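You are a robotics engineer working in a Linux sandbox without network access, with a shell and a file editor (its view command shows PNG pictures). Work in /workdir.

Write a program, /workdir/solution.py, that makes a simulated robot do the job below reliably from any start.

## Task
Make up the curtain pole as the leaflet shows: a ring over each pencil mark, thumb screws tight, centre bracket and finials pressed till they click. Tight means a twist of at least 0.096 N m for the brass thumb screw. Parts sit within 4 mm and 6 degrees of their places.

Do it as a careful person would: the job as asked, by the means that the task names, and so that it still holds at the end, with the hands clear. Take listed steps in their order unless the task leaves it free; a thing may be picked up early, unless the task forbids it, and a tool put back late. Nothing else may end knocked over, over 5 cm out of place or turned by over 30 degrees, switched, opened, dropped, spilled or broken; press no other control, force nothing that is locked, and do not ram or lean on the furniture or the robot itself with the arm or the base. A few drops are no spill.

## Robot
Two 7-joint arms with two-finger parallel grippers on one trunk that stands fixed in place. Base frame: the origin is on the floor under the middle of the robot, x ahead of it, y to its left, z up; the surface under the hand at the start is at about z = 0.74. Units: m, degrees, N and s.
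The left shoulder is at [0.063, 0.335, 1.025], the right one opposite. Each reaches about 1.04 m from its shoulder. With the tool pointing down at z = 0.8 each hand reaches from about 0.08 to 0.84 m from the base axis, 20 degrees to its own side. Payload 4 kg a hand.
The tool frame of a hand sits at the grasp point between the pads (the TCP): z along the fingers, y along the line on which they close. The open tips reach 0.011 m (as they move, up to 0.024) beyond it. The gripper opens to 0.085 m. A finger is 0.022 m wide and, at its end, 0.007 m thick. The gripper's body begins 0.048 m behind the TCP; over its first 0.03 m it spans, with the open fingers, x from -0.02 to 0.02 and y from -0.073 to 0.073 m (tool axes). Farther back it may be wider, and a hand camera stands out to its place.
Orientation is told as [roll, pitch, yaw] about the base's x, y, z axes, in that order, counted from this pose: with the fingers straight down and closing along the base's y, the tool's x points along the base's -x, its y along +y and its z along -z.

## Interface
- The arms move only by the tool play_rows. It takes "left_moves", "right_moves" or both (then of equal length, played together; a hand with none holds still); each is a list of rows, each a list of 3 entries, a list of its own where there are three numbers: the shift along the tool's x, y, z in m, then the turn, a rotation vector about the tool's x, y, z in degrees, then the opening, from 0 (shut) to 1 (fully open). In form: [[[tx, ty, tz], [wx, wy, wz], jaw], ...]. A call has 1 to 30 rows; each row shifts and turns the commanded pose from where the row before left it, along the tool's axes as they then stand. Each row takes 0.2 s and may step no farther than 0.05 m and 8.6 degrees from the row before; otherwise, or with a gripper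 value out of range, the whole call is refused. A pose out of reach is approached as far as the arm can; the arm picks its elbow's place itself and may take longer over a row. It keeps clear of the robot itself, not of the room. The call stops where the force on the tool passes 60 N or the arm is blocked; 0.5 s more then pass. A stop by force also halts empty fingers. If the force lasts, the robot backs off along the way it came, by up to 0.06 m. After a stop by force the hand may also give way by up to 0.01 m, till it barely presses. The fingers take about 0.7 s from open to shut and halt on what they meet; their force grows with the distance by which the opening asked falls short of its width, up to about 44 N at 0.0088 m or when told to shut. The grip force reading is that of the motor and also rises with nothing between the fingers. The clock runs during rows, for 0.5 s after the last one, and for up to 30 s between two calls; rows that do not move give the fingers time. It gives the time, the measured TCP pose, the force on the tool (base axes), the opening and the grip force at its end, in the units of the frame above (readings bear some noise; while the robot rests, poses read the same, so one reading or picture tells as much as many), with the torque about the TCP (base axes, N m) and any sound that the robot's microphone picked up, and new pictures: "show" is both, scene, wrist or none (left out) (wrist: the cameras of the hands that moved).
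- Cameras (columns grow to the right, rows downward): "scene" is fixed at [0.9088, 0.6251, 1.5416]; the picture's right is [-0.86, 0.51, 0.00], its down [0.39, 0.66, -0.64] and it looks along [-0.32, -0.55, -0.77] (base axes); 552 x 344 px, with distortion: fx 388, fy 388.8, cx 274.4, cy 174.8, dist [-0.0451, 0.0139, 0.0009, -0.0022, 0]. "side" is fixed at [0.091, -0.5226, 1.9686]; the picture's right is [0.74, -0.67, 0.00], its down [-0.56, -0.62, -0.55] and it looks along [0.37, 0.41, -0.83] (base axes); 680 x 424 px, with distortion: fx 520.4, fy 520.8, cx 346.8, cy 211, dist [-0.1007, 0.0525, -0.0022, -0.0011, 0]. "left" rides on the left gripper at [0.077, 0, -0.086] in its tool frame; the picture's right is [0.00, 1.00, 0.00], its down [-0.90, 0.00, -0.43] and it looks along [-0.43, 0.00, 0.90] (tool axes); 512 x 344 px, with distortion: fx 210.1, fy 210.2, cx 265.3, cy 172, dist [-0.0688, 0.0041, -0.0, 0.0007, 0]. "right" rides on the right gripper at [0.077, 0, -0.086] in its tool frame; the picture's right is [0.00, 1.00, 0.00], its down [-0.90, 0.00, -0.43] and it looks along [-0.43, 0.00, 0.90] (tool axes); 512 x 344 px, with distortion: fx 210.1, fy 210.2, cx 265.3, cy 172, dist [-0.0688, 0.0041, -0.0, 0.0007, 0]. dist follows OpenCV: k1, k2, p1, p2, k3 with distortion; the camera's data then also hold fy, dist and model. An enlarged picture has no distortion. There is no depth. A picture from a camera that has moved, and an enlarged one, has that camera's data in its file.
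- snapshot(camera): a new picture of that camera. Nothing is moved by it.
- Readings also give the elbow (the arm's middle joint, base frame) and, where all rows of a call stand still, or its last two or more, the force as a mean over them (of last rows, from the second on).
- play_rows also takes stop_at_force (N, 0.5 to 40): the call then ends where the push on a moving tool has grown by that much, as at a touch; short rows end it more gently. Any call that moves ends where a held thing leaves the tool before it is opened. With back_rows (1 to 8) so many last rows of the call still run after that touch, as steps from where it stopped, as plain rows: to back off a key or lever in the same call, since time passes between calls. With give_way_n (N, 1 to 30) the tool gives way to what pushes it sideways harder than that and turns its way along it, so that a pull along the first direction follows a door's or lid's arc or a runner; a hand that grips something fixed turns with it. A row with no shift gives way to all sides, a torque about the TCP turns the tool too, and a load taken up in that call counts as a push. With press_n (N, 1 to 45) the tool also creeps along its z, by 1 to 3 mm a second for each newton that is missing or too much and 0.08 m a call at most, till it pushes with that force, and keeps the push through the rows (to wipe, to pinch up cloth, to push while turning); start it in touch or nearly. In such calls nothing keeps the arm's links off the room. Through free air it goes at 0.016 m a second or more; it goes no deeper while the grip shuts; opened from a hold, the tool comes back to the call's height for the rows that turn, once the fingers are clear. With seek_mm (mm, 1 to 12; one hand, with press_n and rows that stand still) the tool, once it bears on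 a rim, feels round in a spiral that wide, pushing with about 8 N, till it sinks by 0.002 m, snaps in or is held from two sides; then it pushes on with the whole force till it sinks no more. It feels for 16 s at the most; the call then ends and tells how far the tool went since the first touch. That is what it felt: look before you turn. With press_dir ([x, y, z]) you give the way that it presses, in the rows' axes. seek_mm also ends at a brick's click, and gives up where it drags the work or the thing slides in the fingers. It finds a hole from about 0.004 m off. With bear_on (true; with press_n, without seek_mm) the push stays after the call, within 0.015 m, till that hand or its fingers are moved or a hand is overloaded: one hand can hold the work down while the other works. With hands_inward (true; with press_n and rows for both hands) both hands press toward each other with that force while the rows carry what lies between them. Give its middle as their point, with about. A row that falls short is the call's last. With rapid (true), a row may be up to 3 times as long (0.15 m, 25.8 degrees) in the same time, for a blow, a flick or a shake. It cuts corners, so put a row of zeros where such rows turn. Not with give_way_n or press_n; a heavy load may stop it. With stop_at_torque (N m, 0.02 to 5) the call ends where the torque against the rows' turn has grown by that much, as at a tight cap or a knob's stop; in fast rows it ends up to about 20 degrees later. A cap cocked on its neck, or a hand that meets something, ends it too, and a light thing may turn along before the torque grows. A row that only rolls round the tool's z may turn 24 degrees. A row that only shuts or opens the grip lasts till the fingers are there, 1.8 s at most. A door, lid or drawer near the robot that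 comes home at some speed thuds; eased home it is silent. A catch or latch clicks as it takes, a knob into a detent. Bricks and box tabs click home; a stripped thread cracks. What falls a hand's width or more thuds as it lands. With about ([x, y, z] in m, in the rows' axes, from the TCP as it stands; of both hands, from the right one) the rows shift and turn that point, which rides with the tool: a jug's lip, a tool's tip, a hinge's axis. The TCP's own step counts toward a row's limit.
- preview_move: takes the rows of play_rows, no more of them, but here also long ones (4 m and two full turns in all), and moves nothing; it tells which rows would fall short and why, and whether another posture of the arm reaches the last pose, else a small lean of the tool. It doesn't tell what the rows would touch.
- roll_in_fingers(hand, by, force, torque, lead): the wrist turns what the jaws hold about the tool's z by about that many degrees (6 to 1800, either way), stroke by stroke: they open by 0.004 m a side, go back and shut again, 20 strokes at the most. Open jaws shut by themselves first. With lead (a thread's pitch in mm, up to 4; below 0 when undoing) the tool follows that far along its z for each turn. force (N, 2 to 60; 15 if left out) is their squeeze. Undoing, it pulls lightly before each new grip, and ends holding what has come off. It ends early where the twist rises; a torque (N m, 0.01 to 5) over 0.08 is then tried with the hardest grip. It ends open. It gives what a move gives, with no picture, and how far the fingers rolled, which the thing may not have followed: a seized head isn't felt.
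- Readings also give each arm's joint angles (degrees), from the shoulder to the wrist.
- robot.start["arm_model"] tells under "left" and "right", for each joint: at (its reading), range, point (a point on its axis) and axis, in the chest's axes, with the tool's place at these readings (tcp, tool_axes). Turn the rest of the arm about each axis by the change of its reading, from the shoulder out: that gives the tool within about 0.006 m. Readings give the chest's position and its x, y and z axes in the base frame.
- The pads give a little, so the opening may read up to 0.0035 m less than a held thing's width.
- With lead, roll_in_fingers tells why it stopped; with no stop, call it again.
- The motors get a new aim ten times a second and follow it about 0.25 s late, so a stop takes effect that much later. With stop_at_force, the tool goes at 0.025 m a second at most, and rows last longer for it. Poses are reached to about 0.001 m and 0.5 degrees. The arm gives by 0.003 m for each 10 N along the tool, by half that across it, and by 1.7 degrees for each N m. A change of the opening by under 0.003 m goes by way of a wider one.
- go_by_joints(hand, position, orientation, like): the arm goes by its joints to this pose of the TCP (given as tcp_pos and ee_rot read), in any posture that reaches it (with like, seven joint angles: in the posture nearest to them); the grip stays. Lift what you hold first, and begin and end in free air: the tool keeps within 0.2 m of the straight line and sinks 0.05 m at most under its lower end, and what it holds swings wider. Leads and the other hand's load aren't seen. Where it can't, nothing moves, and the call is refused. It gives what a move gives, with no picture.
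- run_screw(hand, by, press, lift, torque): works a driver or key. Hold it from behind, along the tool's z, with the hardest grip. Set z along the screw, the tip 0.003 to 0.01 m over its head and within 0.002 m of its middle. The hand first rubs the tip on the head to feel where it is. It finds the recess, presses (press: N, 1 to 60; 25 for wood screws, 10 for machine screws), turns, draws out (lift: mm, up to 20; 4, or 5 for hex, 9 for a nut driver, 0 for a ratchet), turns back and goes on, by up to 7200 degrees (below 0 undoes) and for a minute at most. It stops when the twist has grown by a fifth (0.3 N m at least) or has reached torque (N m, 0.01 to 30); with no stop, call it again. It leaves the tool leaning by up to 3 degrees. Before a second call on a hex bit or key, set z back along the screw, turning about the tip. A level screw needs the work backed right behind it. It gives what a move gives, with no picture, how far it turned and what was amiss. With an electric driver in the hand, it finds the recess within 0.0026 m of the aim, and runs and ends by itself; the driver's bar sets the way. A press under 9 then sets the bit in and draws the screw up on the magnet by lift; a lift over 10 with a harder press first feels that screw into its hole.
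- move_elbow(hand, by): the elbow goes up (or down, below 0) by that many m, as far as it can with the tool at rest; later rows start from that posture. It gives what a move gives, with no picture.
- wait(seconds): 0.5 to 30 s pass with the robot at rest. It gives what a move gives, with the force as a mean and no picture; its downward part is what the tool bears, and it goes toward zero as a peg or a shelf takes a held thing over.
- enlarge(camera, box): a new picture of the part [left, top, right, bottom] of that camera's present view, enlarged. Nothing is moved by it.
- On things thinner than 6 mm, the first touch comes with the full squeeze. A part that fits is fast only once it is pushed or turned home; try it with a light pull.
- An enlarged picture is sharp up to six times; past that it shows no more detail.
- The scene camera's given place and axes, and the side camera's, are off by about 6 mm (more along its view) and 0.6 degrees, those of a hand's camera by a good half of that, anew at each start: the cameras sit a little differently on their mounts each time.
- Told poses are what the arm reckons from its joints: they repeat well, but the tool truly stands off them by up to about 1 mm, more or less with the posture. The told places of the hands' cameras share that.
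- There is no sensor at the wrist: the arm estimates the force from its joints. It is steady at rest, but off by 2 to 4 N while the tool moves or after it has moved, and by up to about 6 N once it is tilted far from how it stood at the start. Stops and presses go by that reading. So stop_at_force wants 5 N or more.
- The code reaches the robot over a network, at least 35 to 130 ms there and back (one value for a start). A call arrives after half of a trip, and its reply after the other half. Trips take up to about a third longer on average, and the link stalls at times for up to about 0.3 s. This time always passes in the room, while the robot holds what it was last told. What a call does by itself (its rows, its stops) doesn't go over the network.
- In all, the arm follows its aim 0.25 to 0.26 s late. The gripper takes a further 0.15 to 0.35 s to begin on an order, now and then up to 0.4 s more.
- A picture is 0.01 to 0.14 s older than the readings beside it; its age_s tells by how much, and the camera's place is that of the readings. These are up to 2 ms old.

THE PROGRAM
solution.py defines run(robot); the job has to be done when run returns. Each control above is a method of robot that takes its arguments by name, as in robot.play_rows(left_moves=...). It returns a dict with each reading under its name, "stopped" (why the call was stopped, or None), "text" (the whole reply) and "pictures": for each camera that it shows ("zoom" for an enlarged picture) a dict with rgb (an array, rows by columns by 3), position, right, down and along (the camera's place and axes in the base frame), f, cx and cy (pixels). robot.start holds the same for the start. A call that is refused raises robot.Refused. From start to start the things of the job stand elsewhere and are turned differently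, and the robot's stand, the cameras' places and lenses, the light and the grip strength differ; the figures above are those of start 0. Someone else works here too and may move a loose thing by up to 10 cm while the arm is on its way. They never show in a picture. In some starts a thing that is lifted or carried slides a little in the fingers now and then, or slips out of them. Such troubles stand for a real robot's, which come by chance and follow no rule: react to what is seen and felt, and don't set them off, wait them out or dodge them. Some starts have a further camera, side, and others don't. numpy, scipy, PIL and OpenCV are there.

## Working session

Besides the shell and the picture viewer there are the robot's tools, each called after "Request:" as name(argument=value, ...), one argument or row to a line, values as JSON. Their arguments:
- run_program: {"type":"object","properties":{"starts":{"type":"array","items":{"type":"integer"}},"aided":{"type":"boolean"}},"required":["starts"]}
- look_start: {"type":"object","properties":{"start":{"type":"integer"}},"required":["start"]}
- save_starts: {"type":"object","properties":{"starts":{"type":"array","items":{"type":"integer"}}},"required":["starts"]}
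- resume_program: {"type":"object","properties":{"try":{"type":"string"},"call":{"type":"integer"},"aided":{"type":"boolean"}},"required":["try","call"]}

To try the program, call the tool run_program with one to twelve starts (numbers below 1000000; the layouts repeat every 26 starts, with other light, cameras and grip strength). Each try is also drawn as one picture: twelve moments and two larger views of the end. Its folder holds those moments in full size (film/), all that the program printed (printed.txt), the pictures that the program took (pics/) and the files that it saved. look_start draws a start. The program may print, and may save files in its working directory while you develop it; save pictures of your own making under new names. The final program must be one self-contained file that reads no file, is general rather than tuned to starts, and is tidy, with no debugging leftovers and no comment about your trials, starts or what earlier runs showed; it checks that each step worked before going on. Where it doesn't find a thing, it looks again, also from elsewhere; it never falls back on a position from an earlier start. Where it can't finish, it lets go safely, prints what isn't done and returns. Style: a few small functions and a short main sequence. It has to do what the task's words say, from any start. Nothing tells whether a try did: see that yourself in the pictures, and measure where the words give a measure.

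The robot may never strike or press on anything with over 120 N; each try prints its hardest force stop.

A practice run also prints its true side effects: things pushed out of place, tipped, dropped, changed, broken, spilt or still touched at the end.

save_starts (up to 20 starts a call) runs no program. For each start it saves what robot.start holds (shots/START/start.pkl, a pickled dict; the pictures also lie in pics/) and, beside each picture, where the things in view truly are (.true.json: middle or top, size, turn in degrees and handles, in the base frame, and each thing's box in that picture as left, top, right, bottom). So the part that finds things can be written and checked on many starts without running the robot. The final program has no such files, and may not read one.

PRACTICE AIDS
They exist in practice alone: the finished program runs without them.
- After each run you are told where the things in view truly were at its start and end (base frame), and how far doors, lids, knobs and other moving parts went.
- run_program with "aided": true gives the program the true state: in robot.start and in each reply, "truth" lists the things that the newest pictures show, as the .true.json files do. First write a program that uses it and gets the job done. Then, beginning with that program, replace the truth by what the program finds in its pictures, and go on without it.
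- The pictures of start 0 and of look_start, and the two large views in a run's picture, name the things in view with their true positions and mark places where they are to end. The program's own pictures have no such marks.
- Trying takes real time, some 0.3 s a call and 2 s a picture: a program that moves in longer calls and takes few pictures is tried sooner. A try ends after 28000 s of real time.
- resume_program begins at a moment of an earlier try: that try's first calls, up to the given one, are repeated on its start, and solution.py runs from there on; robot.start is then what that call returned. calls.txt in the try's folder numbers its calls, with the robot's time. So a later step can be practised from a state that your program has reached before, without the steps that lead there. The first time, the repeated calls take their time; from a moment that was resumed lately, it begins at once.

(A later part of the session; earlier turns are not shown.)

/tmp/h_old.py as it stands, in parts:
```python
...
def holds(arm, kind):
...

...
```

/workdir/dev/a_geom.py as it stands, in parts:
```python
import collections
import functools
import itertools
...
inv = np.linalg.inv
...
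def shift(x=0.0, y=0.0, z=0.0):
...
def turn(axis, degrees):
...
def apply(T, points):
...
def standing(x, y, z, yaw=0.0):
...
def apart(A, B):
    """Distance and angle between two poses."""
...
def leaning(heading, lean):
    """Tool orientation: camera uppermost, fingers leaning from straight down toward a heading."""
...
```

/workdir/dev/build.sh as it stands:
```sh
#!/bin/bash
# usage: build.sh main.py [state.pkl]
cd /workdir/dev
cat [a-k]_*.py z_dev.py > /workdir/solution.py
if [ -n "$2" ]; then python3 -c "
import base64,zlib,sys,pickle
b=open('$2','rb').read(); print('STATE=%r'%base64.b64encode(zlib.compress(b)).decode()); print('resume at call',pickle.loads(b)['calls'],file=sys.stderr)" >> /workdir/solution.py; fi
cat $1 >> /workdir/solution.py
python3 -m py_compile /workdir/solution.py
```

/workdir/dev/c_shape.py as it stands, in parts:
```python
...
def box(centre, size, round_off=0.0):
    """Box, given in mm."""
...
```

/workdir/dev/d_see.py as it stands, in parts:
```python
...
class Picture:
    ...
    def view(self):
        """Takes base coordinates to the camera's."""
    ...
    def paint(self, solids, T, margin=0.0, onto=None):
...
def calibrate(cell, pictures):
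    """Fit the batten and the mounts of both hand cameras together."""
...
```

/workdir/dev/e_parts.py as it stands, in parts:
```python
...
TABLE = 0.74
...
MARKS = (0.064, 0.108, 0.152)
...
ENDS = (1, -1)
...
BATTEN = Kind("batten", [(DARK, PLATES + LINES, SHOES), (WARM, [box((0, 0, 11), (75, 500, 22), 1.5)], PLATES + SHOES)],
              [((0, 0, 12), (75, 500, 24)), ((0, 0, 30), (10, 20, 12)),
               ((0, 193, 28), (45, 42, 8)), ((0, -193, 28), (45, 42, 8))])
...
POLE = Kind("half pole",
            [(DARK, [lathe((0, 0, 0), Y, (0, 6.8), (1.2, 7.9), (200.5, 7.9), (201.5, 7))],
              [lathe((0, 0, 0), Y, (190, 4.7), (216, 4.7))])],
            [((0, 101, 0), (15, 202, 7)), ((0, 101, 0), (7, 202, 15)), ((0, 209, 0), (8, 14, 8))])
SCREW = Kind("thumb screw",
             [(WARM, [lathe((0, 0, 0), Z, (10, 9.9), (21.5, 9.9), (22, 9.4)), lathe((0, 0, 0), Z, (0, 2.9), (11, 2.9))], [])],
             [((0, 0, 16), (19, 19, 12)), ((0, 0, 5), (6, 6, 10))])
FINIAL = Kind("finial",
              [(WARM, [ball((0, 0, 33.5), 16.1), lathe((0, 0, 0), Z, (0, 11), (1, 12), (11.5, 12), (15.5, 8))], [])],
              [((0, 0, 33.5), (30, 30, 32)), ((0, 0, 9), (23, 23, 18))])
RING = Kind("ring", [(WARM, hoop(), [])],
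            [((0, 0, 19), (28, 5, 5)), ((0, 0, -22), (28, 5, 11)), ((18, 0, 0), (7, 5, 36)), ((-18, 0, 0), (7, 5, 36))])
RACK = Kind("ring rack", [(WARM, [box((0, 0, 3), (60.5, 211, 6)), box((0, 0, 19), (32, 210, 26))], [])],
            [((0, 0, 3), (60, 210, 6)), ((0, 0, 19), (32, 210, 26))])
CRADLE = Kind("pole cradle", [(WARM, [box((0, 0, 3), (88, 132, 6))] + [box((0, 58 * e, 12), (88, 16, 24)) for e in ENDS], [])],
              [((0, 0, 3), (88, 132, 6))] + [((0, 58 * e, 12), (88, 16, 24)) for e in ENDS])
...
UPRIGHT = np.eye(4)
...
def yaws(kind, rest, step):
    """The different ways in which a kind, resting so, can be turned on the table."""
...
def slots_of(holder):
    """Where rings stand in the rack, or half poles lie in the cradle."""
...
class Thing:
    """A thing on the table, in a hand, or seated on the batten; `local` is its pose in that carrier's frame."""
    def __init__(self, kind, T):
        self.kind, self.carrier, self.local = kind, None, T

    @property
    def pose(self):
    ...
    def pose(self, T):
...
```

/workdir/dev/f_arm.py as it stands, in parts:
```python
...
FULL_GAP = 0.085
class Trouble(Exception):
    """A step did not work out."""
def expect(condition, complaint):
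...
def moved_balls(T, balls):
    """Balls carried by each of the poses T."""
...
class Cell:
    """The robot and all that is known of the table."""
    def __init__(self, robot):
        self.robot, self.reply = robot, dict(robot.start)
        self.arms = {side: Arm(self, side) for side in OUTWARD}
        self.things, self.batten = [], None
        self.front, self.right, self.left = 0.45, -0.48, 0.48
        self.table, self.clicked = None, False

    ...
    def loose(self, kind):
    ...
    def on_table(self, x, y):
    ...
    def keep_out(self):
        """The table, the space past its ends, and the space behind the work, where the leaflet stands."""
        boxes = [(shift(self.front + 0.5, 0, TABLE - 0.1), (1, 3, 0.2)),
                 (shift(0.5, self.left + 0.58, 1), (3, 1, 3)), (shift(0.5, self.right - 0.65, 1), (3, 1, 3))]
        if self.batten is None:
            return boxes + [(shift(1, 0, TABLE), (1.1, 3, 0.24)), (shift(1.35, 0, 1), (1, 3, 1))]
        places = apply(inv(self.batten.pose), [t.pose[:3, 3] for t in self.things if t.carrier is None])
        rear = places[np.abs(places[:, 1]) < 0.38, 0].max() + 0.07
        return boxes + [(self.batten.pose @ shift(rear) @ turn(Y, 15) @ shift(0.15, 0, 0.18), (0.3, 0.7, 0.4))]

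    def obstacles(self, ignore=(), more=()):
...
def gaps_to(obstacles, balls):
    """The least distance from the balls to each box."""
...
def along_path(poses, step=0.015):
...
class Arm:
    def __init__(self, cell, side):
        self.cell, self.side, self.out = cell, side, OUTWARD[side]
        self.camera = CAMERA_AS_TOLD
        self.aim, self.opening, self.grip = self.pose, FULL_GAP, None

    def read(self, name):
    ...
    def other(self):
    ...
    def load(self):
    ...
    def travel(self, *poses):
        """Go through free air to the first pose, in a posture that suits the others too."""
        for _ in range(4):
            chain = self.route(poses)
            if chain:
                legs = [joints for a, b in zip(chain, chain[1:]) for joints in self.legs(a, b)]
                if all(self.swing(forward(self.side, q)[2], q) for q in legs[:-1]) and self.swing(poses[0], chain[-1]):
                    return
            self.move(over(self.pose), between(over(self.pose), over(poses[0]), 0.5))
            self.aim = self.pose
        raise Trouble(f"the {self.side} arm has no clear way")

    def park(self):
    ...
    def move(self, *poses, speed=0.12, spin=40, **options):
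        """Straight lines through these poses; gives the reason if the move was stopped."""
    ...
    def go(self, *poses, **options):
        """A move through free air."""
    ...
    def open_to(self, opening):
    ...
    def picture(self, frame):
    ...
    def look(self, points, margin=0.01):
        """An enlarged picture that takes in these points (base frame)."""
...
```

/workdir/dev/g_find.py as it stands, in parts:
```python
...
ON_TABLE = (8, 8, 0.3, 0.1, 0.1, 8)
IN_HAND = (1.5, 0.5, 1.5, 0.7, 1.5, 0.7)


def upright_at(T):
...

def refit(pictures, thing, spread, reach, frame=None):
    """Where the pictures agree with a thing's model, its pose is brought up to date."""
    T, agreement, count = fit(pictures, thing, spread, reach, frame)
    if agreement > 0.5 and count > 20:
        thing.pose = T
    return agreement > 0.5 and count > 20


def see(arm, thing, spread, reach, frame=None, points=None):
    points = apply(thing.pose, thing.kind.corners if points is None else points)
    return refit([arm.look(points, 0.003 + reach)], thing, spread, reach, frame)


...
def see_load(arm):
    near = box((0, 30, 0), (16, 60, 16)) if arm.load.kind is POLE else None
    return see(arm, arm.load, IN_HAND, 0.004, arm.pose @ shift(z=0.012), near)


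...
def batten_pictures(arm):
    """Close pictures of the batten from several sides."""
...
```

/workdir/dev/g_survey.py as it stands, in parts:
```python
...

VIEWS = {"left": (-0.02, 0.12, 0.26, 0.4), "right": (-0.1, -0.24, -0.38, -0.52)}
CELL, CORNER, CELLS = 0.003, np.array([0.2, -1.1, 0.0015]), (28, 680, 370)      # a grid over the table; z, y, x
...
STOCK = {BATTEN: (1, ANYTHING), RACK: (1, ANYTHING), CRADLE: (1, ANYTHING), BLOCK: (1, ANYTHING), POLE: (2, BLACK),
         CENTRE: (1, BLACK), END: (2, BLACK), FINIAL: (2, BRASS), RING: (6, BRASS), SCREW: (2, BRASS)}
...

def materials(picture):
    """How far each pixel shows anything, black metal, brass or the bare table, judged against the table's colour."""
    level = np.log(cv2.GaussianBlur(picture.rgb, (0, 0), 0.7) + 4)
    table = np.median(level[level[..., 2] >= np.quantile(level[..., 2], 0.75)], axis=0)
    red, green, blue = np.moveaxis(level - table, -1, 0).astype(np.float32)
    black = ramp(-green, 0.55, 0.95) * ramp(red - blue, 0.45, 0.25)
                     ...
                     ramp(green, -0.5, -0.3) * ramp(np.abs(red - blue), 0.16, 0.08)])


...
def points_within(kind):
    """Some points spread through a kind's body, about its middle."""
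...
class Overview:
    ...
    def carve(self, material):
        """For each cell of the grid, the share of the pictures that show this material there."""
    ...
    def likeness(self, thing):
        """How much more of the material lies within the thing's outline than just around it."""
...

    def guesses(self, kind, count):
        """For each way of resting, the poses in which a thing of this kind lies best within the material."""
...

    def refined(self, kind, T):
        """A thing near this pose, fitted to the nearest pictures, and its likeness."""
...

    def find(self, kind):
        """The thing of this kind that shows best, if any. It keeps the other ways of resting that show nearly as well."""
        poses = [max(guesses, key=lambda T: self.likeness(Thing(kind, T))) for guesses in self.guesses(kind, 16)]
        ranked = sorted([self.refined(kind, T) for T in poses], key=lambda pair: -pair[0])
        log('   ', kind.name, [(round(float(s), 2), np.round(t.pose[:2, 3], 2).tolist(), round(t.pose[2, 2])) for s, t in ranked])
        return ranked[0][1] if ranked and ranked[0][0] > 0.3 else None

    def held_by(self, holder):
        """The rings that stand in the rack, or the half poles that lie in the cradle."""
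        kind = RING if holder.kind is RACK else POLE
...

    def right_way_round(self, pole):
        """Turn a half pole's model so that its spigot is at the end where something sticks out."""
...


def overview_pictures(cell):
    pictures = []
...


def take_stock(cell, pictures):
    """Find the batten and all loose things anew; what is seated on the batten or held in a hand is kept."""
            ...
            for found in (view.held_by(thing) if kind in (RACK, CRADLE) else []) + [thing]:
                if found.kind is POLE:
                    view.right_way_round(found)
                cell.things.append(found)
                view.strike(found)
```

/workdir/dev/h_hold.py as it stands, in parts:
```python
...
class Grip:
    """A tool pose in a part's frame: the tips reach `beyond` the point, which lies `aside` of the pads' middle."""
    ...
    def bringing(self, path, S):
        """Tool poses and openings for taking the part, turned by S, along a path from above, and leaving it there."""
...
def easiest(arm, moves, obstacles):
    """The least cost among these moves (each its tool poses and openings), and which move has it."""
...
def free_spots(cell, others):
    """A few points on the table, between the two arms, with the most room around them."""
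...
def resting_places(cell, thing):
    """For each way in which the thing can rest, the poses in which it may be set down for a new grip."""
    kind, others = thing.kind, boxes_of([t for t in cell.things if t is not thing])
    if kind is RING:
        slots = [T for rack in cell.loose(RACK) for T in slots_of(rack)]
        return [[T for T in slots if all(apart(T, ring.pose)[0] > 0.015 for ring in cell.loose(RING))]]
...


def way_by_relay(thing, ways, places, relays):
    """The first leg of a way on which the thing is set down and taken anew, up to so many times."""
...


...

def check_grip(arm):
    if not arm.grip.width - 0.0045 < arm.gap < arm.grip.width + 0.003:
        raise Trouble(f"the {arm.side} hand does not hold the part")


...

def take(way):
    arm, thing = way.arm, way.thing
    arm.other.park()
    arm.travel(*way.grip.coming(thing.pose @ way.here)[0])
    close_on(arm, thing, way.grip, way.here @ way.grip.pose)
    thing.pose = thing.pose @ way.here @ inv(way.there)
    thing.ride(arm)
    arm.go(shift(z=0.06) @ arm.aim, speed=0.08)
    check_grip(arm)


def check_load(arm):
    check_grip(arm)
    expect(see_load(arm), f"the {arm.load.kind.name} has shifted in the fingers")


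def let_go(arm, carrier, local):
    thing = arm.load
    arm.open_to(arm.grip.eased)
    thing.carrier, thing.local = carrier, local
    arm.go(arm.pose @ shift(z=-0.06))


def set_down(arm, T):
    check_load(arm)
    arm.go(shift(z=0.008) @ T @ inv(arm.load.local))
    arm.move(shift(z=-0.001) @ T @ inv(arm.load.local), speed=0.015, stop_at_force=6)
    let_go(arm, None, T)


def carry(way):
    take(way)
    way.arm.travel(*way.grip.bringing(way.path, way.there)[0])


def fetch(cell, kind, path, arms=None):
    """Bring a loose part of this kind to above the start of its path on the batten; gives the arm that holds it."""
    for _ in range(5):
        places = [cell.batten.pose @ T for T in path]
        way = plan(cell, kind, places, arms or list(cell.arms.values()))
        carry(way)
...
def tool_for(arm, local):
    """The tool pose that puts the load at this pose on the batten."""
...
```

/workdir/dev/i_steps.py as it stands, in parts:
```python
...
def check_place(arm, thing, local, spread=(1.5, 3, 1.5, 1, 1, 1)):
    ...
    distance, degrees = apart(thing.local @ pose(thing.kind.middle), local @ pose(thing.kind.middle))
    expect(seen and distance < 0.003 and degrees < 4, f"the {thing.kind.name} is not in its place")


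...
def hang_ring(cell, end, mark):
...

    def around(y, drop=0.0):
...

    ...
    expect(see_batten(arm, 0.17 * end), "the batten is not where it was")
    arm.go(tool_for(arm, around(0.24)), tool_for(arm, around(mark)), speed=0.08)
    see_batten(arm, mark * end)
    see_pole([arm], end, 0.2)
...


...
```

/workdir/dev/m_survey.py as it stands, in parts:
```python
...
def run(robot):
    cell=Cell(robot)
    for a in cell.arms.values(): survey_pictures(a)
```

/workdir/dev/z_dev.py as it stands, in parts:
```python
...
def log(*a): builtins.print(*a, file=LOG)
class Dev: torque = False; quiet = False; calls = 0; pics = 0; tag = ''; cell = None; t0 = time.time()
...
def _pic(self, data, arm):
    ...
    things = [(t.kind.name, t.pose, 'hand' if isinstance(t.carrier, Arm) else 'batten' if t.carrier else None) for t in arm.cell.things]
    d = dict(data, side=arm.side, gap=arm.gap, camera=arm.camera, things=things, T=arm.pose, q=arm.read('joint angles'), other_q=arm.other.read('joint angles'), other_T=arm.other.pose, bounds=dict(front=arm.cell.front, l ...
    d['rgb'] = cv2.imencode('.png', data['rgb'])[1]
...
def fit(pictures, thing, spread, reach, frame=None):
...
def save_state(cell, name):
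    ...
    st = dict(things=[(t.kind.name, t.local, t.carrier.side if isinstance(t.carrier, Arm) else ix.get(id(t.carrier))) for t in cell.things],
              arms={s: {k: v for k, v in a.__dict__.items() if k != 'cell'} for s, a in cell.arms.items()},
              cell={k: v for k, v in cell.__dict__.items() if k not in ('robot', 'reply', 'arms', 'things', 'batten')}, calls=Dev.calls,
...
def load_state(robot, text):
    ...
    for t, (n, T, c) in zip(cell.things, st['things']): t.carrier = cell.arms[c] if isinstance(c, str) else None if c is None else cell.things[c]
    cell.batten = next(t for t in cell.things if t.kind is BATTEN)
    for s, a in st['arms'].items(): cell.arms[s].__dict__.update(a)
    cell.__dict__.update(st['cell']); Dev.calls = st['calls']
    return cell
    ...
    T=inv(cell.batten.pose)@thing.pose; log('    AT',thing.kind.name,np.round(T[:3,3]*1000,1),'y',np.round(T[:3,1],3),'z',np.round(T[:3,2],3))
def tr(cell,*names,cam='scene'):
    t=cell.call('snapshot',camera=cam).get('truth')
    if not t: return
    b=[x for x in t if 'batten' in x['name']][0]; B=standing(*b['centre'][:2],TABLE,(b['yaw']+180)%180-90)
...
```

```bash
cd /workdir/dev; python3 - <<'EOF'
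s=open('g_survey.py').read()
s=s.replace("""        return ranked[0][1] if ranked and ranked[0][0] > 0.3 else None
""","""        if not ranked or ranked[0][0] < 0.3:
            return None
        best, thing = ranked[0]
        thing.rivals = [t.pose for likeness, t in ranked[1:] if likeness > best - 0.12 and np.linalg.norm(t.middle - thing.middle) < 0.025]
        return thing
""")
s=s.replace("""        ranked = sorted([self.refined(kind, T) for T in poses], key=lambda pair: -pair[0])
""","""        ranked = sorted([self.refined(kind, T) for T in poses], key=lambda pair: -pair[0])
        if kind in (SCREW, FINIAL) and ranked:
            centre = ranked[0][1].middle
            poses = [max(guesses, key=lambda T: self.likeness(Thing(kind, T))) for guesses in self.guesses(kind, 16, centre)]
            ranked = sorted([self.refined(kind, T) for T in poses], key=lambda pair: -pair[0])
""") if False else s
a=s.index("    def guesses("); b=s.index("    def refined(")
s=s[:a]+'''    def guesses(self, kind, rest, filled, starts):
        """The poses in which a thing, resting so over one of these cells, lies best within the filled cells."""
        within, found = points_within(kind), []
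        for yaw in yaws(kind, rest, np.clip(0.5 / np.ptp(within, axis=0).max(), 2, 15)):
            x, y, z = np.round((apply(turn(Z, yaw) @ rest, within) - CORNER * Z) / CELL).astype(int).T
            steps = (np.clip(z, 0, CELLS[0] - 1) * CELLS[1] + y) * CELLS[2] + x
            likely = starts[np.argsort(filled.take(starts[:, None] + steps[:12], mode="clip").sum(1))[-400:]]
            shares = filled.take(likely[:, None] + steps, mode="clip").mean(1)
            found += [(shares[k], likely[k], yaw) for k in np.argsort(shares)[-16:]]
        return [standing(*places_of(cell), TABLE, yaw) @ rest @ pose(-kind.middle) for _, cell, yaw in sorted(found)[-16:]]

'''+s[b:]
a=s.index("    def find("); b=s.index("    def held_by(")
s=s[:a]+'''    def ranked(self, kind, filled, starts):
        """The best find over these cells for each way of resting, with its likeness; the best of all comes first."""
        poses = [max(self.guesses(kind, rest, filled, starts), key=lambda T: self.likeness(Thing(kind, T))) for rest in kind.rests]
        return sorted([self.refined(kind, T) for T in poses], key=lambda pair: -pair[0])

    def find(self, kind):
        """The thing of this kind that shows best, if any; its rivals are the poses that show nearly as well."""
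        filled = self.carve(STOCK[kind][1])
        starts = np.flatnonzero(ndimage.maximum_filter(filled[:12].max(0), 15 if kind is RING else 3) > 0.5)
        best, thing = self.ranked(kind, filled, starts)[0] if len(starts) else (0, None)
        log('   ', kind.name, round(float(best), 2), thing and np.round(thing.middle, 3))
        if best < 0.3:
            return None
        if len(kind.rests) > 1:
            nearby = starts[np.linalg.norm(places_of(starts) - thing.middle[:2], axis=1) < 0.02]
            thing.rivals = [t.pose for likeness, t in self.ranked(kind, filled, nearby) if likeness > best - 0.12]
        return thing

'''+s[b:]
a=s.index("    def right_way_round"); b=s.index("def overview_pictures")
s=s[:a].rstrip()+'''


def above(cell, y):
    """Bring the nearer hand's camera over the table at this y; gives the arm."""
    arm = cell.arms["left" if y > -0.06 else "right"]
    arm.other.park()
    arm.travel(shift(0.6, np.clip(y, VIEWS[-1], max(VIEWS)), 1.03) @ leaning(0, 25))
    return arm


def overview_pictures(cell):
    pictures = []
    for y in VIEWS:
        arm = above(cell, y)
        pictures.append(arm.picture((92, 4, 440, 238)))
        if arm.load:
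            pictures[-1].paint(arm.load.kind.body, arm.load.pose, 0.01, pictures[-1].blind)
    return pictures


def spigot_shows(pictures, T):
    """How much detail the pictures show where a half pole at T would have its spigot."""
    detail = [np.abs(cv2.Laplacian(np.log(cv2.GaussianBlur(p.rgb[..., 1], (0, 0), 1.5) + 10), -1))
              [p.paint([box((0, 210, 0), (10, 10, 4))], T) > p.blind] for p in pictures]
    return np.concatenate(detail + [[0]]).mean()


def look_closer(cell, thing):
    """Settle by two enlarged pictures which way up a thing rests, or which way round a half pole lies."""
    points = apply(thing.pose, thing.kind.corners)
    step = 0.04 if thing.kind is POLE else 0.16
    pictures = [above(cell, thing.middle[1] + offset).look(points, 0.02) for offset in (step, -step)]
    frame = upright_at(thing.pose @ pose(thing.kind.middle))
    fits = [fit(pictures, thing, ON_TABLE, 0.007, frame) for thing.pose in thing.rivals or [thing.pose]]
    thing.pose, thing.rivals = max(fits, key=lambda result: result[1])[0], []
    if thing.kind is POLE:
        log('    spigot', [spigot_shows(pictures, T) for T in (thing.pose, thing.pose @ shift(y=0.2015) @ turn(Z, 180))])
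        thing.pose = max(thing.pose, thing.pose @ shift(y=0.2015) @ turn(Z, 180), key=lambda T: spigot_shows(pictures, T))


'''+s[s.index("def take_stock"):]
s=s.replace("""                if found.kind is POLE:
                    view.right_way_round(found)
""","")
s=s.replace("""VIEWS = {"left": (-0.02, 0.12, 0.26, 0.4), "right": (-0.1, -0.24, -0.38, -0.52)}""","VIEWS = (-0.02, 0.12, 0.26, 0.4, -0.1, -0.24, -0.38, -0.52)")
s=s.replace('''def materials(picture):''','''def places_of(cells):
    """The x and y of cells of the grid's lowest layer, given by their numbers."""
    return CORNER[:2] + CELL * np.stack(np.divmod(cells, CELLS[2])[::-1], axis=-1)


def materials(picture):''')
s+='''

def survey(cell, pictures):
    take_stock(cell, pictures)
    for thing in cell.things:
        if len(thing.rivals) > 1 or thing in cell.loose(POLE):
            look_closer(cell, thing)


def get_ready(cell):
    """Find everything, and learn from the batten how the hand cameras sit on their mounts."""
    pictures = overview_pictures(cell)
    take_stock(cell, pictures)
    close = []
    for arm in cell.arms.values():
        arm.other.park()
        close += batten_pictures(arm)
    agreement = calibrate(cell, close)
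    log('CAL', agreement, len(close))
    expect(agreement > 0.7, "the batten does not look as it should")
    survey(cell, pictures)
'''
open('g_survey.py','w').write(s)

s=open('e_parts.py').read()
s=s.replace("""        self.kind, self.carrier, self.local = kind, None, T
""","""        self.kind, self.carrier, self.local, self.rivals = kind, None, T, []

    @property
    def middle(self):
        return apply(self.pose, self.kind.middle)
""")
open('e_parts.py','w').write(s)

s=open('g_find.py').read()
s=s.replace("""    near = box((0, 30, 0), (16, 60, 16)) if arm.load.kind is POLE else None
    return see(arm, arm.load, IN_HAND, 0.004, arm.pose @ shift(z=0.012), near)
""","""    \"\"\"Look at the thing in the fingers, allowing that it may have slid or swung about the line on which they close.\"\"\"
    thing, frame = arm.load, arm.pose @ shift(z=0.012)
    near = box((0, 30, 0), (16, 60, 16)) if thing.kind is POLE else thing.kind.corners
    pictures = [arm.look(apply(thing.pose, near), 0.009)]
    firm, slid = fit(pictures, thing, IN_HAND, 0.004, frame), fit(pictures, thing, SLID, 0.012, frame)
    return accept(thing, *(slid if slid[1] > firm[1] + 0.08 else firm))
""").replace("IN_HAND = (1.5, 0.5, 1.5, 0.7, 1.5, 0.7)\n","IN_HAND = (1.5, 0.5, 1.5, 0.7, 1.5, 0.7)\nSLID = (6, 0.5, 6, 1.5, 12, 1.5)\n")
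a=s.index("def refit("); b=s.index("def see(")
s=s[:a]+'''def accept(thing, T, agreement, count):
    """Where the pictures agree with a thing's model, its pose is brought up to date."""
    if agreement > 0.5 and count > 20:
        thing.pose = T
    return agreement > 0.5 and count > 20


def refit(pictures, thing, spread, reach, frame=None):
    return accept(thing, *fit(pictures, thing, spread, reach, frame))


'''+s[b:]
open('g_find.py','w').write(s)

s=open('f_arm.py').read()
s=s.replace("self.aim, self.opening, self.grip = self.pose, FULL_GAP, None","self.aim, self.opening, self.grip, self.lane = self.pose, FULL_GAP, None, []")
s=s.replace('''in a posture that suits the others too."""
''','''in a posture that suits the others too."""
        self.lane = []
''')
s=s.replace("(shift(0.5, self.right - 0.65, 1), (3, 1, 3))]","(shift(0.5, self.right - 0.6, 1), (3, 1, 3))]").replace("self.front, self.right, self.left = 0.45, -0.48, 0.48","self.front, self.right, self.left = 0.45, -0.54, 0.44")
s=s.replace("boxes = [(shift(self.front + 0.5, 0, TABLE - 0.1)","boxes = [(shift(self.front + 0.48, 0, TABLE - 0.1)")
open('f_arm.py','w').write(s)

s=open('h_hold.py').read()
a=s.index("    if kind is RING:\n        slots"); b=s.index("def way_by_relay")
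s=s[:a]+'''    slots = [T for holder in cell.loose({RING: RACK, POLE: CRADLE}.get(kind)) for T in slots_of(holder)]
    slots = [T for T in slots if all(np.linalg.norm(apply(T, kind.middle) - t.middle) > 0.02 for t in cell.loose(kind))]
    if slots:
        return [slots]
    spots = free_spots(cell, others)
    places = [[standing(x, y, TABLE, yaw) @ rest @ shift(*-kind.middle) for x, y in spots for yaw in yaws(kind, rest, 30)]
              for rest in kind.rests]
    return [[T for T in poses if gaps_to(others, moved_balls(T, kind.balls)).min() > 0.01
             and all(cell.on_table(x, y) for x, y, _ in apply(T, kind.corners))] for poses in places]


'''+s[b:]
s=s.replace("""def check_grip(arm):
    if not arm.grip.width - 0.0045 < arm.gap < arm.grip.width + 0.003:
        raise Trouble(f"the {arm.side} hand does not hold the part")
""","""def holds(arm):
    return max(0.0015, arm.grip.width - 0.0045) < arm.gap < arm.grip.width + 0.003


def check_grip(arm):
    expect(holds(arm), f"the {arm.side} hand does not hold the part")
""")
s=s.replace("""    check_load(arm)
    arm.go(shift(z=0.008) @ T""","""    check_grip(arm)
    see_load(arm)
    arm.go(shift(z=0.008) @ T""")
s=s.replace("""    take(way)
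    way.arm.travel(*way.grip.bringing(way.path, way.there)[0])
""","""    take(way)
    lane = way.grip.bringing(way.path, way.there)[0]
    way.arm.travel(*lane)
    way.arm.lane = lane[:-1]


def put_away(arm):
    \"\"\"Set the load down wherever that can be done with the present grip.\"\"\"
    thing, grip = arm.load, copy.copy(arm.grip)
    grip.pose = inv(thing.local)
    for poses in resting_places(arm.cell, thing):
        poses = [T @ S for T in poses for S in thing.kind.turns]
        moves = [grip.bringing([T], UPRIGHT) for T in poses]
        cost, k = easiest(arm, moves, arm.cell.obstacles())
        if np.isfinite(cost):
            arm.other.park()
            arm.travel(*moves[k][0])
            return set_down(arm, poses[k])
    raise Trouble(f"nowhere to set the {thing.kind.name} down")


def back_off(arm):
    \"\"\"Take a hand out of the work: with a load, by the way it came; without, straight back.\"\"\"
    arm.aim = arm.pose
    if arm.load and not holds(arm):
        arm.cell.things.remove(arm.load)
    if not arm.load:
        if arm.opening < arm.gap - 0.002 or arm.opening == 0:
            arm.open_to(arm.gap + 0.01)
        arm.move(arm.pose @ shift(z=-0.05), speed=0.05, stop_at_force=15)
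    elif arm.lane:
        legs = [min(apart(arm.pose, T)[0] for T in along_path(leg, 0.002)) for leg in zip(arm.lane, arm.lane[1:])]
        offset = np.argmin(np.round(legs, 3))
        arm.move(*arm.lane[offset::-1], speed=0.05, stop_at_force=15)
    arm.lane = []


def recover(cell):
    \"\"\"After a trouble: free both hands, see anew where everything is, and set down what is still held.\"\"\"
    for arm in sorted(cell.arms.values(), key=lambda arm: arm.load is None):
        back_off(arm)
    if cell.batten:
        survey(cell, overview_pictures(cell))
    for arm in cell.arms.values():
        if arm.load:
            put_away(arm)
""")
open('h_hold.py','w').write(s)
s=open('a_geom.py').read().replace("import functools","import copy\nimport functools"); open('a_geom.py','w').write(s)

s=open('i_steps.py').read()
s=s.replace("    arm.go(tool_for(arm, around(0.24)), tool_for(arm, around(mark)), speed=0.08)\n","    arm.go(tool_for(arm, around(0.24)), tool_for(arm, around(mark)), speed=0.08)\n")
s=s.replace("""    expect(seen and distance < 0.003 and degrees < 4, f"the {thing.kind.name} is not in its place")""","""    log('    PLACE', thing.kind.name, seen, round(distance * 1000, 1), round(degrees, 1))
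    expect(seen and distance < 0.003 and degrees < 4, f"the {thing.kind.name} is not in its place")""")
open('i_steps.py','w').write(s)
EOF
cat > k_main.py <<'EOF'


# ---------------------------------------------------------------- the job

def clear_hands(cell):
    for arm in cell.arms.values():
        arm.park()


def leaflet():
    """The steps of the job in their order: what each is called, and how it is done."""
    sides = list(zip(("left", "right"), ENDS))
    return ([("finding the parts", get_ready), ("making room", make_room), ("centre bracket", fit_centre_bracket)]
            + [(f"{side} half pole", fit_pole, end) for side, end in sides]
            + [(f"{side} thumb screw", fit_screw, end) for side, end in sides]
            + [(f"{side} ring {k + 1}", hang_ring, end, mark) for side, end in sides for k, mark in enumerate(MARKS)]
            + [(f"{side} end bracket", fit_end_bracket, end) for side, end in sides]
            + [(f"{side} finial", fit_finial, end) for side, end in sides]
            + [("clearing the hands", clear_hands)])
EOF
cat > m_full.py <<'EOF'
def attempt(cell, name, step, *arguments):
    for tries in range(3):
        try:
            if tries: recover(cell)
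            step(cell, *arguments)
            return True
        except Trouble as trouble:
            log('TROUBLE', name, trouble, [f'{f.name}:{f.lineno}' for f in traceback.extract_tb(trouble.__traceback__)[1:-1]]); builtins.print('TROUBLE', name, trouble)
            save_state(cell, f'trouble{Dev.calls}')
    return False
_plan=plan
def plan(cell,kind,path,arms):
    w=_plan(cell,kind,path,arms); log('  PLAN',kind.name,w.arm.side,'grip',kind.grips.index(w.grip),round(w.cost,1),'direct' if w.path is path else 'RELAY'); return w
@guarded
def run(robot):
    cell=load_state(robot,STATE) if 'STATE' in globals() else Cell(robot)
    if getattr(cell,'troubled',0): recover(cell)
    for k,(name,*step) in enumerate(leaflet()):
        if k<getattr(cell,'step',0): continue
        log('STEP',k,name); cell.step=k; cell.troubled=0; save_state(cell,f'{k}'); cell.troubled=1
        if not attempt(cell,name,*step): builtins.print('NOT DONE',name); return
        tr(cell,'')
EOF
python3 - <<'EOF'
s=open('/workdir/dev/z_dev.py').read()
s=s.replace("""def tr(cell,*names,cam='scene'):
""","""def tr(cell,*names,cam='scene'):
    if 'truth' not in cell.robot.start: return
""")
s=s.replace("arms={s: {k: v for k, v in a.__dict__.items() if k != 'cell'} for s, a in cell.arms.items()},","arms={s: {k: (v if k != 'grip' or v is None else v.__dict__) for k, v in a.__dict__.items() if k != 'cell'} for s, a in cell.arms.items()},")
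s=s.replace("    cell.__dict__.update(st['cell'])","    for a in cell.arms.values():\n        if a.grip: d = a.grip; a.grip = Grip((0, 0, 0), 0, 0, 0, 0); a.grip.__dict__.update(d)\n    cell.__dict__.update(st['cell'])")
s=s.replace("cell.batten = next(t for t in cell.things if t.kind is BATTEN)\n    for s, a","cell.batten = next((t for t in cell.things if t.kind is BATTEN), None)\n    for s, a")
s=s.replace("bounds=dict(front=arm.cell.front,","bounds=dict(table=arm.cell.table, front=arm.cell.front,")
open('/workdir/dev/z_dev.py','w').write(s)
s=open('/workdir/dev/y_seq.txt').read().replace("def check_grip(arm): pass","def check_grip(arm): pass\ndef see_load(arm): return True"); open('/workdir/dev/y_seq.txt','w').write(s)
EOF
export OMP_NUM_THREADS=1; CAL=1 V=1 D=5 ./off.sh y_survey.txt 028_start117 2>&1 | tail -13; ./off.sh y_seq.txt 0 4 2>&1 | tail -5 | cut -c1-250; ./build.sh m_full.py
```

```text
    ring rack 0.95 [0.669 0.232 0.756]
    slots [0.49, 0.51, 0.47, 0.49, 0.5, 0.47]
    pole cradle 0.69 [ 0.727 -0.134  0.752]
    slots [0.73, 0.72]
    screw block 0.94 [0.773 0.281 0.749]
    centre bracket 0.76 [ 0.731 -0.514  0.781]
    end bracket 0.88 [ 0.751 -0.381  0.78 ]
    end bracket 0.87 [ 0.658 -0.281  0.78 ]
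    finial 0.86 [ 0.668 -0.451  0.765]
    finial 0.81 [0.752 0.055 0.765]
    thumb screw 0.71 [0.656 0.377 0.751]
    thumb screw 0.66 [0.629 0.099 0.751]
028_start117 15s 19 [ 0.61 -0.7   0.5 ] ['thum 4mm 0deg tilt180', 'half 12mm 180deg tilt0']
0 15s [down end r7] ceR0:0 haL1:1 haR1:1 thR0:0 thR0:0 riL4:3 riL4:3 riL4:3 riL3:5 riL3:5 riL3:5 enL1:9 enR1:3 fiL2:1 fiR0:0
4 10s ceL0:0 haL1:1 haR1:1 thL0:0 thL2:1 riL4:3 riL4:2 riL4:3 riR0:6 riL4:25>[0.6  0.25] [down rin l4] riR3:3 riL4:25>[0.6  0.25] [down rin l4] riR3:3 enL0:5 enR2:10 fiL0:0 fiR1:0
```

```bash
cd /workdir; python3 - <<'EOF'
import cv2,numpy as np,glob
ims=[]
for n in (3,0,10,5):
    for c in ('scene','side'):
        f=glob.glob(f'shots/{n}/pics/*{c}.png')
        im=cv2.imread(f[0]) if f else np.zeros((10,10,3),'u1'); ims.append(cv2.resize(im,(384,240)))
cv2.imwrite('pics/m.png',np.vstack([np.hstack(ims[:4]),np.hstack(ims[4:])]))
EOF
```

```text
(no output)
```

View /workdir/pics/m.png

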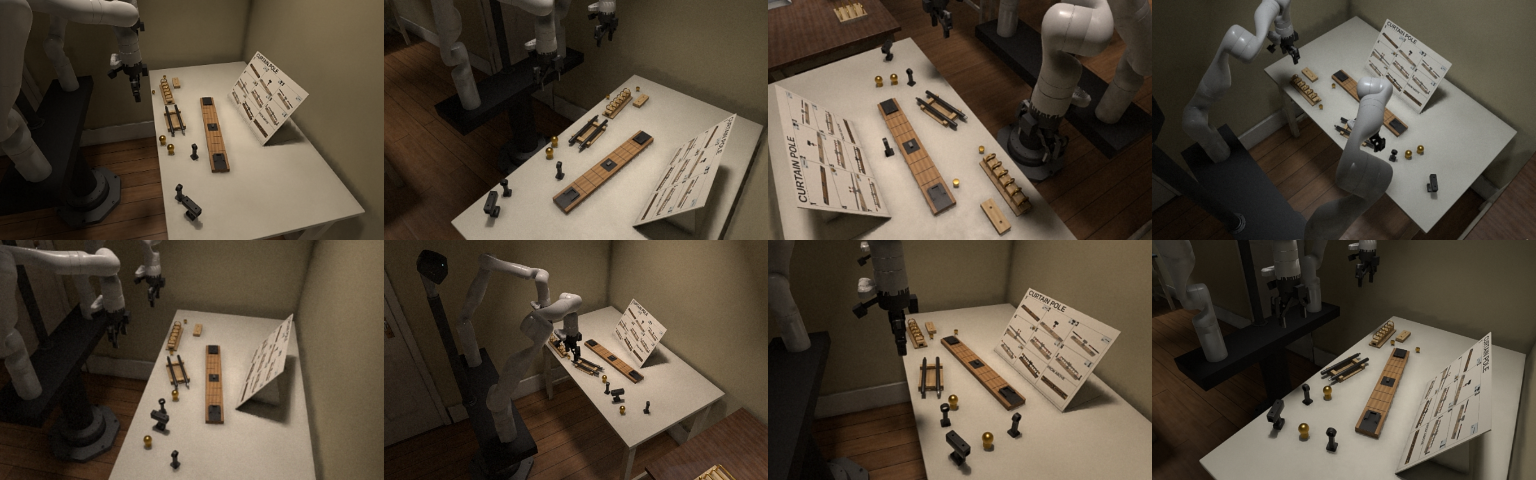

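```bash
cd /workdir/dev; sed -i 's/(shift(0.5, self.right - 0.6, 1), (3, 1, 3))\]/(shift(0.5, self.right - 0.58, 0.3), (3, 1, 1))]/' f_arm.py; grep -n "self.right" f_arm.py; ./build.sh m_full.py
```

```text
42:        self.front, self.right, self.left = 0.45, -0.54, 0.44
63:                 (shift(0.5, self.left + 0.58, 1), (3, 1, 3)), (shift(0.5, self.right - 0.58, 0.3), (3, 1, 1))]
```

Request:
run_program(
  starts=[130,131,134,138],
  aided=true,
)

```text
start 130: the program ran to its end; ended at 1323 s after 955 calls; force stops 0; side effects: none; picture: runs/029_start130/film.png
truly, at the start (base frame, m): oak batten middle [0.783, 0.087, 0.758], turned -91.0 degrees; half pole middle [0.586, -0.022, 0.764], turned -162.0 degrees; end bracket middle [0.855, 0.058, 0.779], turned -6.0 degrees; half pole middle [0.637, -0.011, 0.764], turned -162.0 degrees; end bracket middle [0.644, -0.223, 0.779], turned 24.0 degrees; brass curtain ring middle [0.585, 0.444, 0.778], turned -91.0 degrees; brass curtain ring middle [0.584, 0.41, 0.778], turned -91.0 degrees; brass curtain ring middle [0.584, 0.376, 0.778], turned -91.0 degrees; brass curtain ring middle [0.583, 0.342, 0.778], turned -91.0 degrees; brass curtain ring middle [0.583, 0.308, 0.778], turned -91.0 degrees; brass curtain ring middle [0.582, 0.274, 0.778], turned -91.0 degrees; centre bracket middle [0.662, -0.435, 0.781], turned -133.0 degrees; brass thumb screw middle [0.578, 0.217, 0.751], turned 67.0 degrees; brass ball finial middle [0.704, -0.262, 0.765], turned -95.0 degrees; brass thumb screw middle [0.716, 0.28, 0.751], turned 172.0 degrees; brass ball finial middle [0.764, -0.283, 0.765], turned 104.0 degrees
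truly, at the end (base frame, m): oak batten middle [0.791, 0.045, 0.758], turned -90.0 degrees; half pole middle [0.792, 0.155, 0.829], turned 178.0 degrees; end bracket middle [0.792, 0.241, 0.803], turned 90.0 degrees; half pole middle [0.791, -0.066, 0.829], turned 1.0 degrees; end bracket middle [0.791, -0.151, 0.803], turned 89.0 degrees; brass curtain ring middle [0.791, 0.109, 0.819], turned -88.0 degrees; brass curtain ring middle [0.79, 0.152, 0.819], turned -88.0 degrees; brass curtain ring middle [0.79, 0.196, 0.818], turned -90.0 degrees; brass curtain ring middle [0.789, -0.107, 0.818], turned -88.0 degrees; brass curtain ring middle [0.789, -0.063, 0.818], turned -89.0 degrees; brass curtain ring middle [0.79, -0.018, 0.819], turned -90.0 degrees; centre bracket middle [0.791, 0.045, 0.805], turned -90.0 degrees; brass thumb screw middle [0.791, 0.025, 0.849], turned 51.0 degrees; brass ball finial middle [0.793, 0.275, 0.829], turned 0.0 degrees; brass thumb screw middle [0.792, 0.065, 0.849], turned -171.0 degrees; brass ball finial middle [0.79, -0.185, 0.829], turned 0.0 degrees

start 131: the program ran to its end; ended at 1333 s after 872 calls; force stops 0; side effects: none; picture: runs/029_start131/film.png
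truly, at the start (base frame, m): oak batten middle [0.775, -0.169, 0.758], turned 91.0 degrees; half pole middle [0.62, -0.084, 0.764], turned -173.0 degrees; end bracket middle [0.665, -0.363, 0.779], turned 57.0 degrees; half pole middle [0.672, -0.083, 0.764], turned -173.0 degrees; end bracket middle [0.692, -0.276, 0.779], turned -36.0 degrees; brass curtain ring middle [0.562, 0.263, 0.778], turned -87.0 degrees; brass curtain ring middle [0.564, 0.229, 0.778], turned -87.0 degrees; brass curtain ring middle [0.565, 0.194, 0.778], turned -87.0 degrees; brass curtain ring middle [0.567, 0.161, 0.778], turned -87.0 degrees; brass curtain ring middle [0.568, 0.127, 0.778], turned -87.0 degrees; brass curtain ring middle [0.57, 0.093, 0.778], turned -87.0 degrees; centre bracket middle [0.658, -0.52, 0.781], turned -145.0 degrees; brass thumb screw middle [0.524, 0.323, 0.751], turned -86.0 degrees; brass ball finial middle [0.569, -0.293, 0.765], turned 135.0 degrees; brass thumb screw middle [0.757, 0.204, 0.751], turned 111.0 degrees; brass ball finial middle [0.571, -0.41, 0.765], turned -113.0 degrees
truly, at the end (base frame, m): oak batten middle [0.753, -0.163, 0.758], turned 90.0 degrees; half pole middle [0.753, -0.052, 0.829], turned 179.0 degrees; end bracket middle [0.754, 0.032, 0.803], turned 90.0 degrees; half pole middle [0.755, -0.273, 0.827], turned 172.0 degrees; end bracket middle [0.692, -0.276, 0.779], turned -36.0 degrees; brass curtain ring middle [0.755, -0.011, 0.818], turned -90.0 degrees; brass curtain ring middle [0.756, -0.226, 0.818], turned -90.0 degrees; brass curtain ring middle [0.753, -0.27, 0.816], turned -89.0 degrees; brass curtain ring middle [0.757, -0.315, 0.815], turned -90.0 degrees; brass curtain ring middle [0.752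, -0.056, 0.818], turned -90.0 degrees; brass curtain ring middle [0.751, -0.1, 0.819], turned -91.0 degrees; centre bracket middle [0.753, -0.163, 0.805], turned -91.0 degrees; brass thumb screw middle [0.753, -0.143, 0.849], turned -102.0 degrees; brass ball finial middle [0.568, -0.292, 0.765], turned 136.0 degrees; brass thumb screw middle [0.753, -0.183, 0.849], turned 80.0 degrees; brass ball finial middle [0.571, -0.41, 0.765], turned -113.0 degrees
TROUBLE left ring 1 the batten is not where it was
TROUBLE left end bracket the end bracket is not in its place
TROUBLE left end bracket no end bracket that can be brought to its place
TROUBLE left end bracket no end bracket that can be brought to its place
NOT DONE left end bracket

start 134: the program ran to its end; ended at 368 s after 224 calls; force stops 0; side effects: none; picture: runs/029_start134/film.png
truly, at the start (base frame, m): oak batten middle [0.794, 0.05, 0.758], turned 92.0 degrees; half pole middle [0.619, 0.083, 0.764], turned 153.0 degrees; end bracket middle [0.657, -0.099, 0.779], turned -36.0 degrees; half pole middle [0.663, 0.054, 0.764], turned 153.0 degrees; end bracket middle [0.545, -0.233, 0.779], turned 175.0 degrees; brass curtain ring middle [0.6, 0.416, 0.778], turned -90.0 degrees; brass curtain ring middle [0.6, 0.382, 0.778], turned -90.0 degrees; brass curtain ring middle [0.6, 0.348, 0.778], turned -90.0 degrees; brass curtain ring middle [0.6, 0.314, 0.778], turned -90.0 degrees; brass curtain ring middle [0.599, 0.28, 0.778], turned -90.0 degrees; brass curtain ring middle [0.599, 0.246, 0.778], turned -90.0 degrees; centre bracket middle [0.569, -0.152, 0.781], turned 131.0 degrees; brass thumb screw middle [0.618, 0.484, 0.751], turned 143.0 degrees; brass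 ball finial middle [0.605, -0.321, 0.765], turned 77.0 degrees; brass thumb screw middle [0.71, 0.531, 0.751], turned -88.0 degrees; brass ball finial middle [0.649, -0.188, 0.765], turned -143.0 degrees
truly, at the end (base frame, m): oak batten middle [0.791, 0.0, 0.758], turned 92.0 degrees; half pole middle [0.788, 0.133, 0.8], turned 126.0 degrees; end bracket middle [0.657, -0.099, 0.779], turned -36.0 degrees; half pole middle [0.663, 0.054, 0.764], turned 153.0 degrees; end bracket middle [0.545, -0.233, 0.779], turned 175.0 degrees; brass curtain ring middle [0.6, 0.416, 0.778], turned -90.0 degrees; brass curtain ring middle [0.6, 0.382, 0.778], turned -90.0 degrees; brass curtain ring middle [0.6, 0.348, 0.778], turned -90.0 degrees; brass curtain ring middle [0.6, 0.314, 0.778], turned -90.0 degrees; brass curtain ring middle [0.599, 0.28, 0.778], turned -90.0 degrees; brass curtain ring middle [0.599, 0.246, 0.778], turned -90.0 degrees; centre bracket middle [0.791, 0.0, 0.805], turned 92.0 degrees; brass thumb screw middle [0.618, 0.484, 0.751], turned 143.0 degrees; brass ball finial middle [0.605, -0.321, 0.765], turned 77.0 degrees; brass thumb screw middle [0.71, 0.531, 0.751], turned -88.0 degrees; brass ball finial middle [0.649, -0.188, 0.765], turned -143.0 degrees
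TROUBLE left half pole the half pole is not in its place
TROUBLE left half pole no half pole that can be brought to its place
TROUBLE left half pole no half pole that can be brought to its place
NOT DONE left half pole

start 138: the program ran to its end; ended at 1116 s after 768 calls; force stops 0; side effects: none; picture: runs/029_start138/film.png
truly, at the start (base frame, m): oak batten middle [0.809, 0.015, 0.758], turned -90.0 degrees; half pole middle [0.58, 0.001, 0.764], turned -180.0 degrees; end bracket middle [0.698, -0.251, 0.779], turned 17.0 degrees; half pole middle [0.633, -0.004, 0.764], turned -180.0 degrees; end bracket middle [0.579, -0.167, 0.779], turned 50.0 degrees; brass curtain ring middle [0.57, 0.344, 0.778], turned -79.0 degrees; brass curtain ring middle [0.577, 0.311, 0.778], turned -79.0 degrees; brass curtain ring middle [0.583, 0.277, 0.778], turned -79.0 degrees; brass curtain ring middle [0.589, 0.244, 0.778], turned -79.0 degrees; brass curtain ring middle [0.595, 0.211, 0.778], turned -79.0 degrees; brass curtain ring middle [0.601, 0.177, 0.778], turned -79.0 degrees; centre bracket middle [0.642, -0.195, 0.781], turned -77.0 degrees; brass thumb screw middle [0.758, 0.316, 0.751], turned 81.0 degrees; brass ball finial middle [0.708, -0.043, 0.765], turned 138.0 degrees; brass thumb screw middle [0.735, 0.338, 0.751], turned -153.0 degrees; brass ball finial middle [0.681, -0.306, 0.765], turned 94.0 degrees
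truly, at the end (base frame, m): oak batten middle [0.766, 0.024, 0.758], turned -93.0 degrees; half pole middle [0.768, 0.134, 0.827], turned 176.0 degrees; end bracket middle [0.698, -0.251, 0.779], turned 17.0 degrees; half pole middle [0.76, -0.087, 0.827], turned 6.0 degrees; end bracket middle [0.579, -0.167, 0.779], turned 50.0 degrees; brass curtain ring middle [0.57, 0.344, 0.778], turned -79.0 degrees; brass curtain ring middle [0.577, 0.311, 0.778], turned -79.0 degrees; brass curtain ring middle [0.583, 0.277, 0.778], turned -79.0 degrees; brass curtain ring middle [0.589, 0.244, 0.778], turned -79.0 degrees; brass curtain ring middle [0.595, 0.211, 0.778], turned -79.0 degrees; brass curtain ring middle [0.601, 0.177, 0.778], turned -79.0 degrees; centre bracket middle [0.766, 0.024, 0.805], turned -92.0 degrees; brass thumb screw middle [0.767, 0.044, 0.849], turned 168.0 degrees; brass ball finial middle [0.708, -0.043, 0.765], turned 138.0 degrees; brass thumb screw middle [0.765, 0.004, 0.851], turned -60.0 degrees; brass ball finial middle [0.681, -0.306, 0.765], turned 94.0 degrees
TROUBLE right thumb screw stopped (right hand): the held thing left the tool; the commanded pose is now the measured one
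TROUBLE right thumb screw the thumb screw is not in its hole
TROUBLE right thumb screw the thumb screw does not get tight
NOT DONE right thumb screw
```

```bash
cd /workdir/runs; for n in 130 131 134 138; do echo "== $n $(tail -1 029_start$n/log.txt)"; grep -E "^CAL|spigot" 029_start$n/log.txt | sed 's/np.float64//g' | tr -d '\n' | cut -c1-300; echo; grep -c REFUSED 029_start$n/log.txt; grep -E "^STEP|TRUE batten" 029_start$n/log.txt | sed -E 's/ +TRUE batten \[([^]]*), 0.758\] ([-0-9.]*).*/\1 \2/; s/STEP [0-9]* //' | awk '{ if ($1 ~ /^0\./) {last=$0} else { if (last!=prev) printf "(%s) ", last; prev=last; printf "%s; ", $0} } END {print last}'; done
```

```text
== 130 END real 1509 calls 955 pics 228
CAL 0.9293089753772835 7    spigot [(0.008878987819994267), (0.03787346031009625)]    spigot [(0.05967982214285558), (0.005808095098699181)]

0
finding the parts; (0.783, 0.087 -91.0) making room; centre bracket; (0.783, 0.088 -91.0) left half pole; (0.783, 0.087 -91.0) right half pole; left thumb screw; (0.781, 0.084 -90.0) right thumb screw; (0.791, 0.047 -90.0) left ring 1; left ring 2; left ring 3; right ring 1; right ring 2; right ring 3; left end bracket; (0.791, 0.045 -90.0) right end bracket; left finial; right finial; clearing the hands; 0.791, 0.045 -90.0
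== 131 END real 1478 calls 871 pics 207
CAL 0.9971022128556375 7    spigot [(0.007252311608830437), (0.03986753952906098)]    spigot [(0.0402685437316577), (0.004287906166474919)]

1
finding the parts; (0.775, -0.169 91.0) making room; centre bracket; left half pole; right half pole; left thumb screw; (0.769, -0.167 92.0) right thumb screw; (0.753, -0.162 90.0) left ring 1; left ring 2; left ring 3; right ring 1; right ring 2; right ring 3; left end bracket; 0.753, -0.162 90.0
== 134 END real 377 calls 224 pics 93
CAL 0.9981501057082452 7    spigot [(0.008275467455668536), (0.0360764223587077)]    spigot [(0.04555079552435106), (0.008206907082611407)]    spigot [(0.048368797645912516), (0.007939392870122736)]    spigot [(0.046569977938856706), (0.008432739019812934)]

0
finding the parts; (0.794, 0.05 92.0) making room; centre bracket; left half pole; 0.794, 0.05 92.0
== 138 END real 1227 calls 768 pics 158
CAL 0.9981422505307855 7    spigot [(0.008746546414232007), (0.04340976322572505)]    spigot [(0.04647910228142371), (0.006128449845158197)]

0
finding the parts; (0.809, 0.015 -90.0) making room; centre bracket; left half pole; right half pole; left thumb screw; (0.791, 0.033 -89.0) right thumb screw; 0.766, 0.024 -93.0
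```

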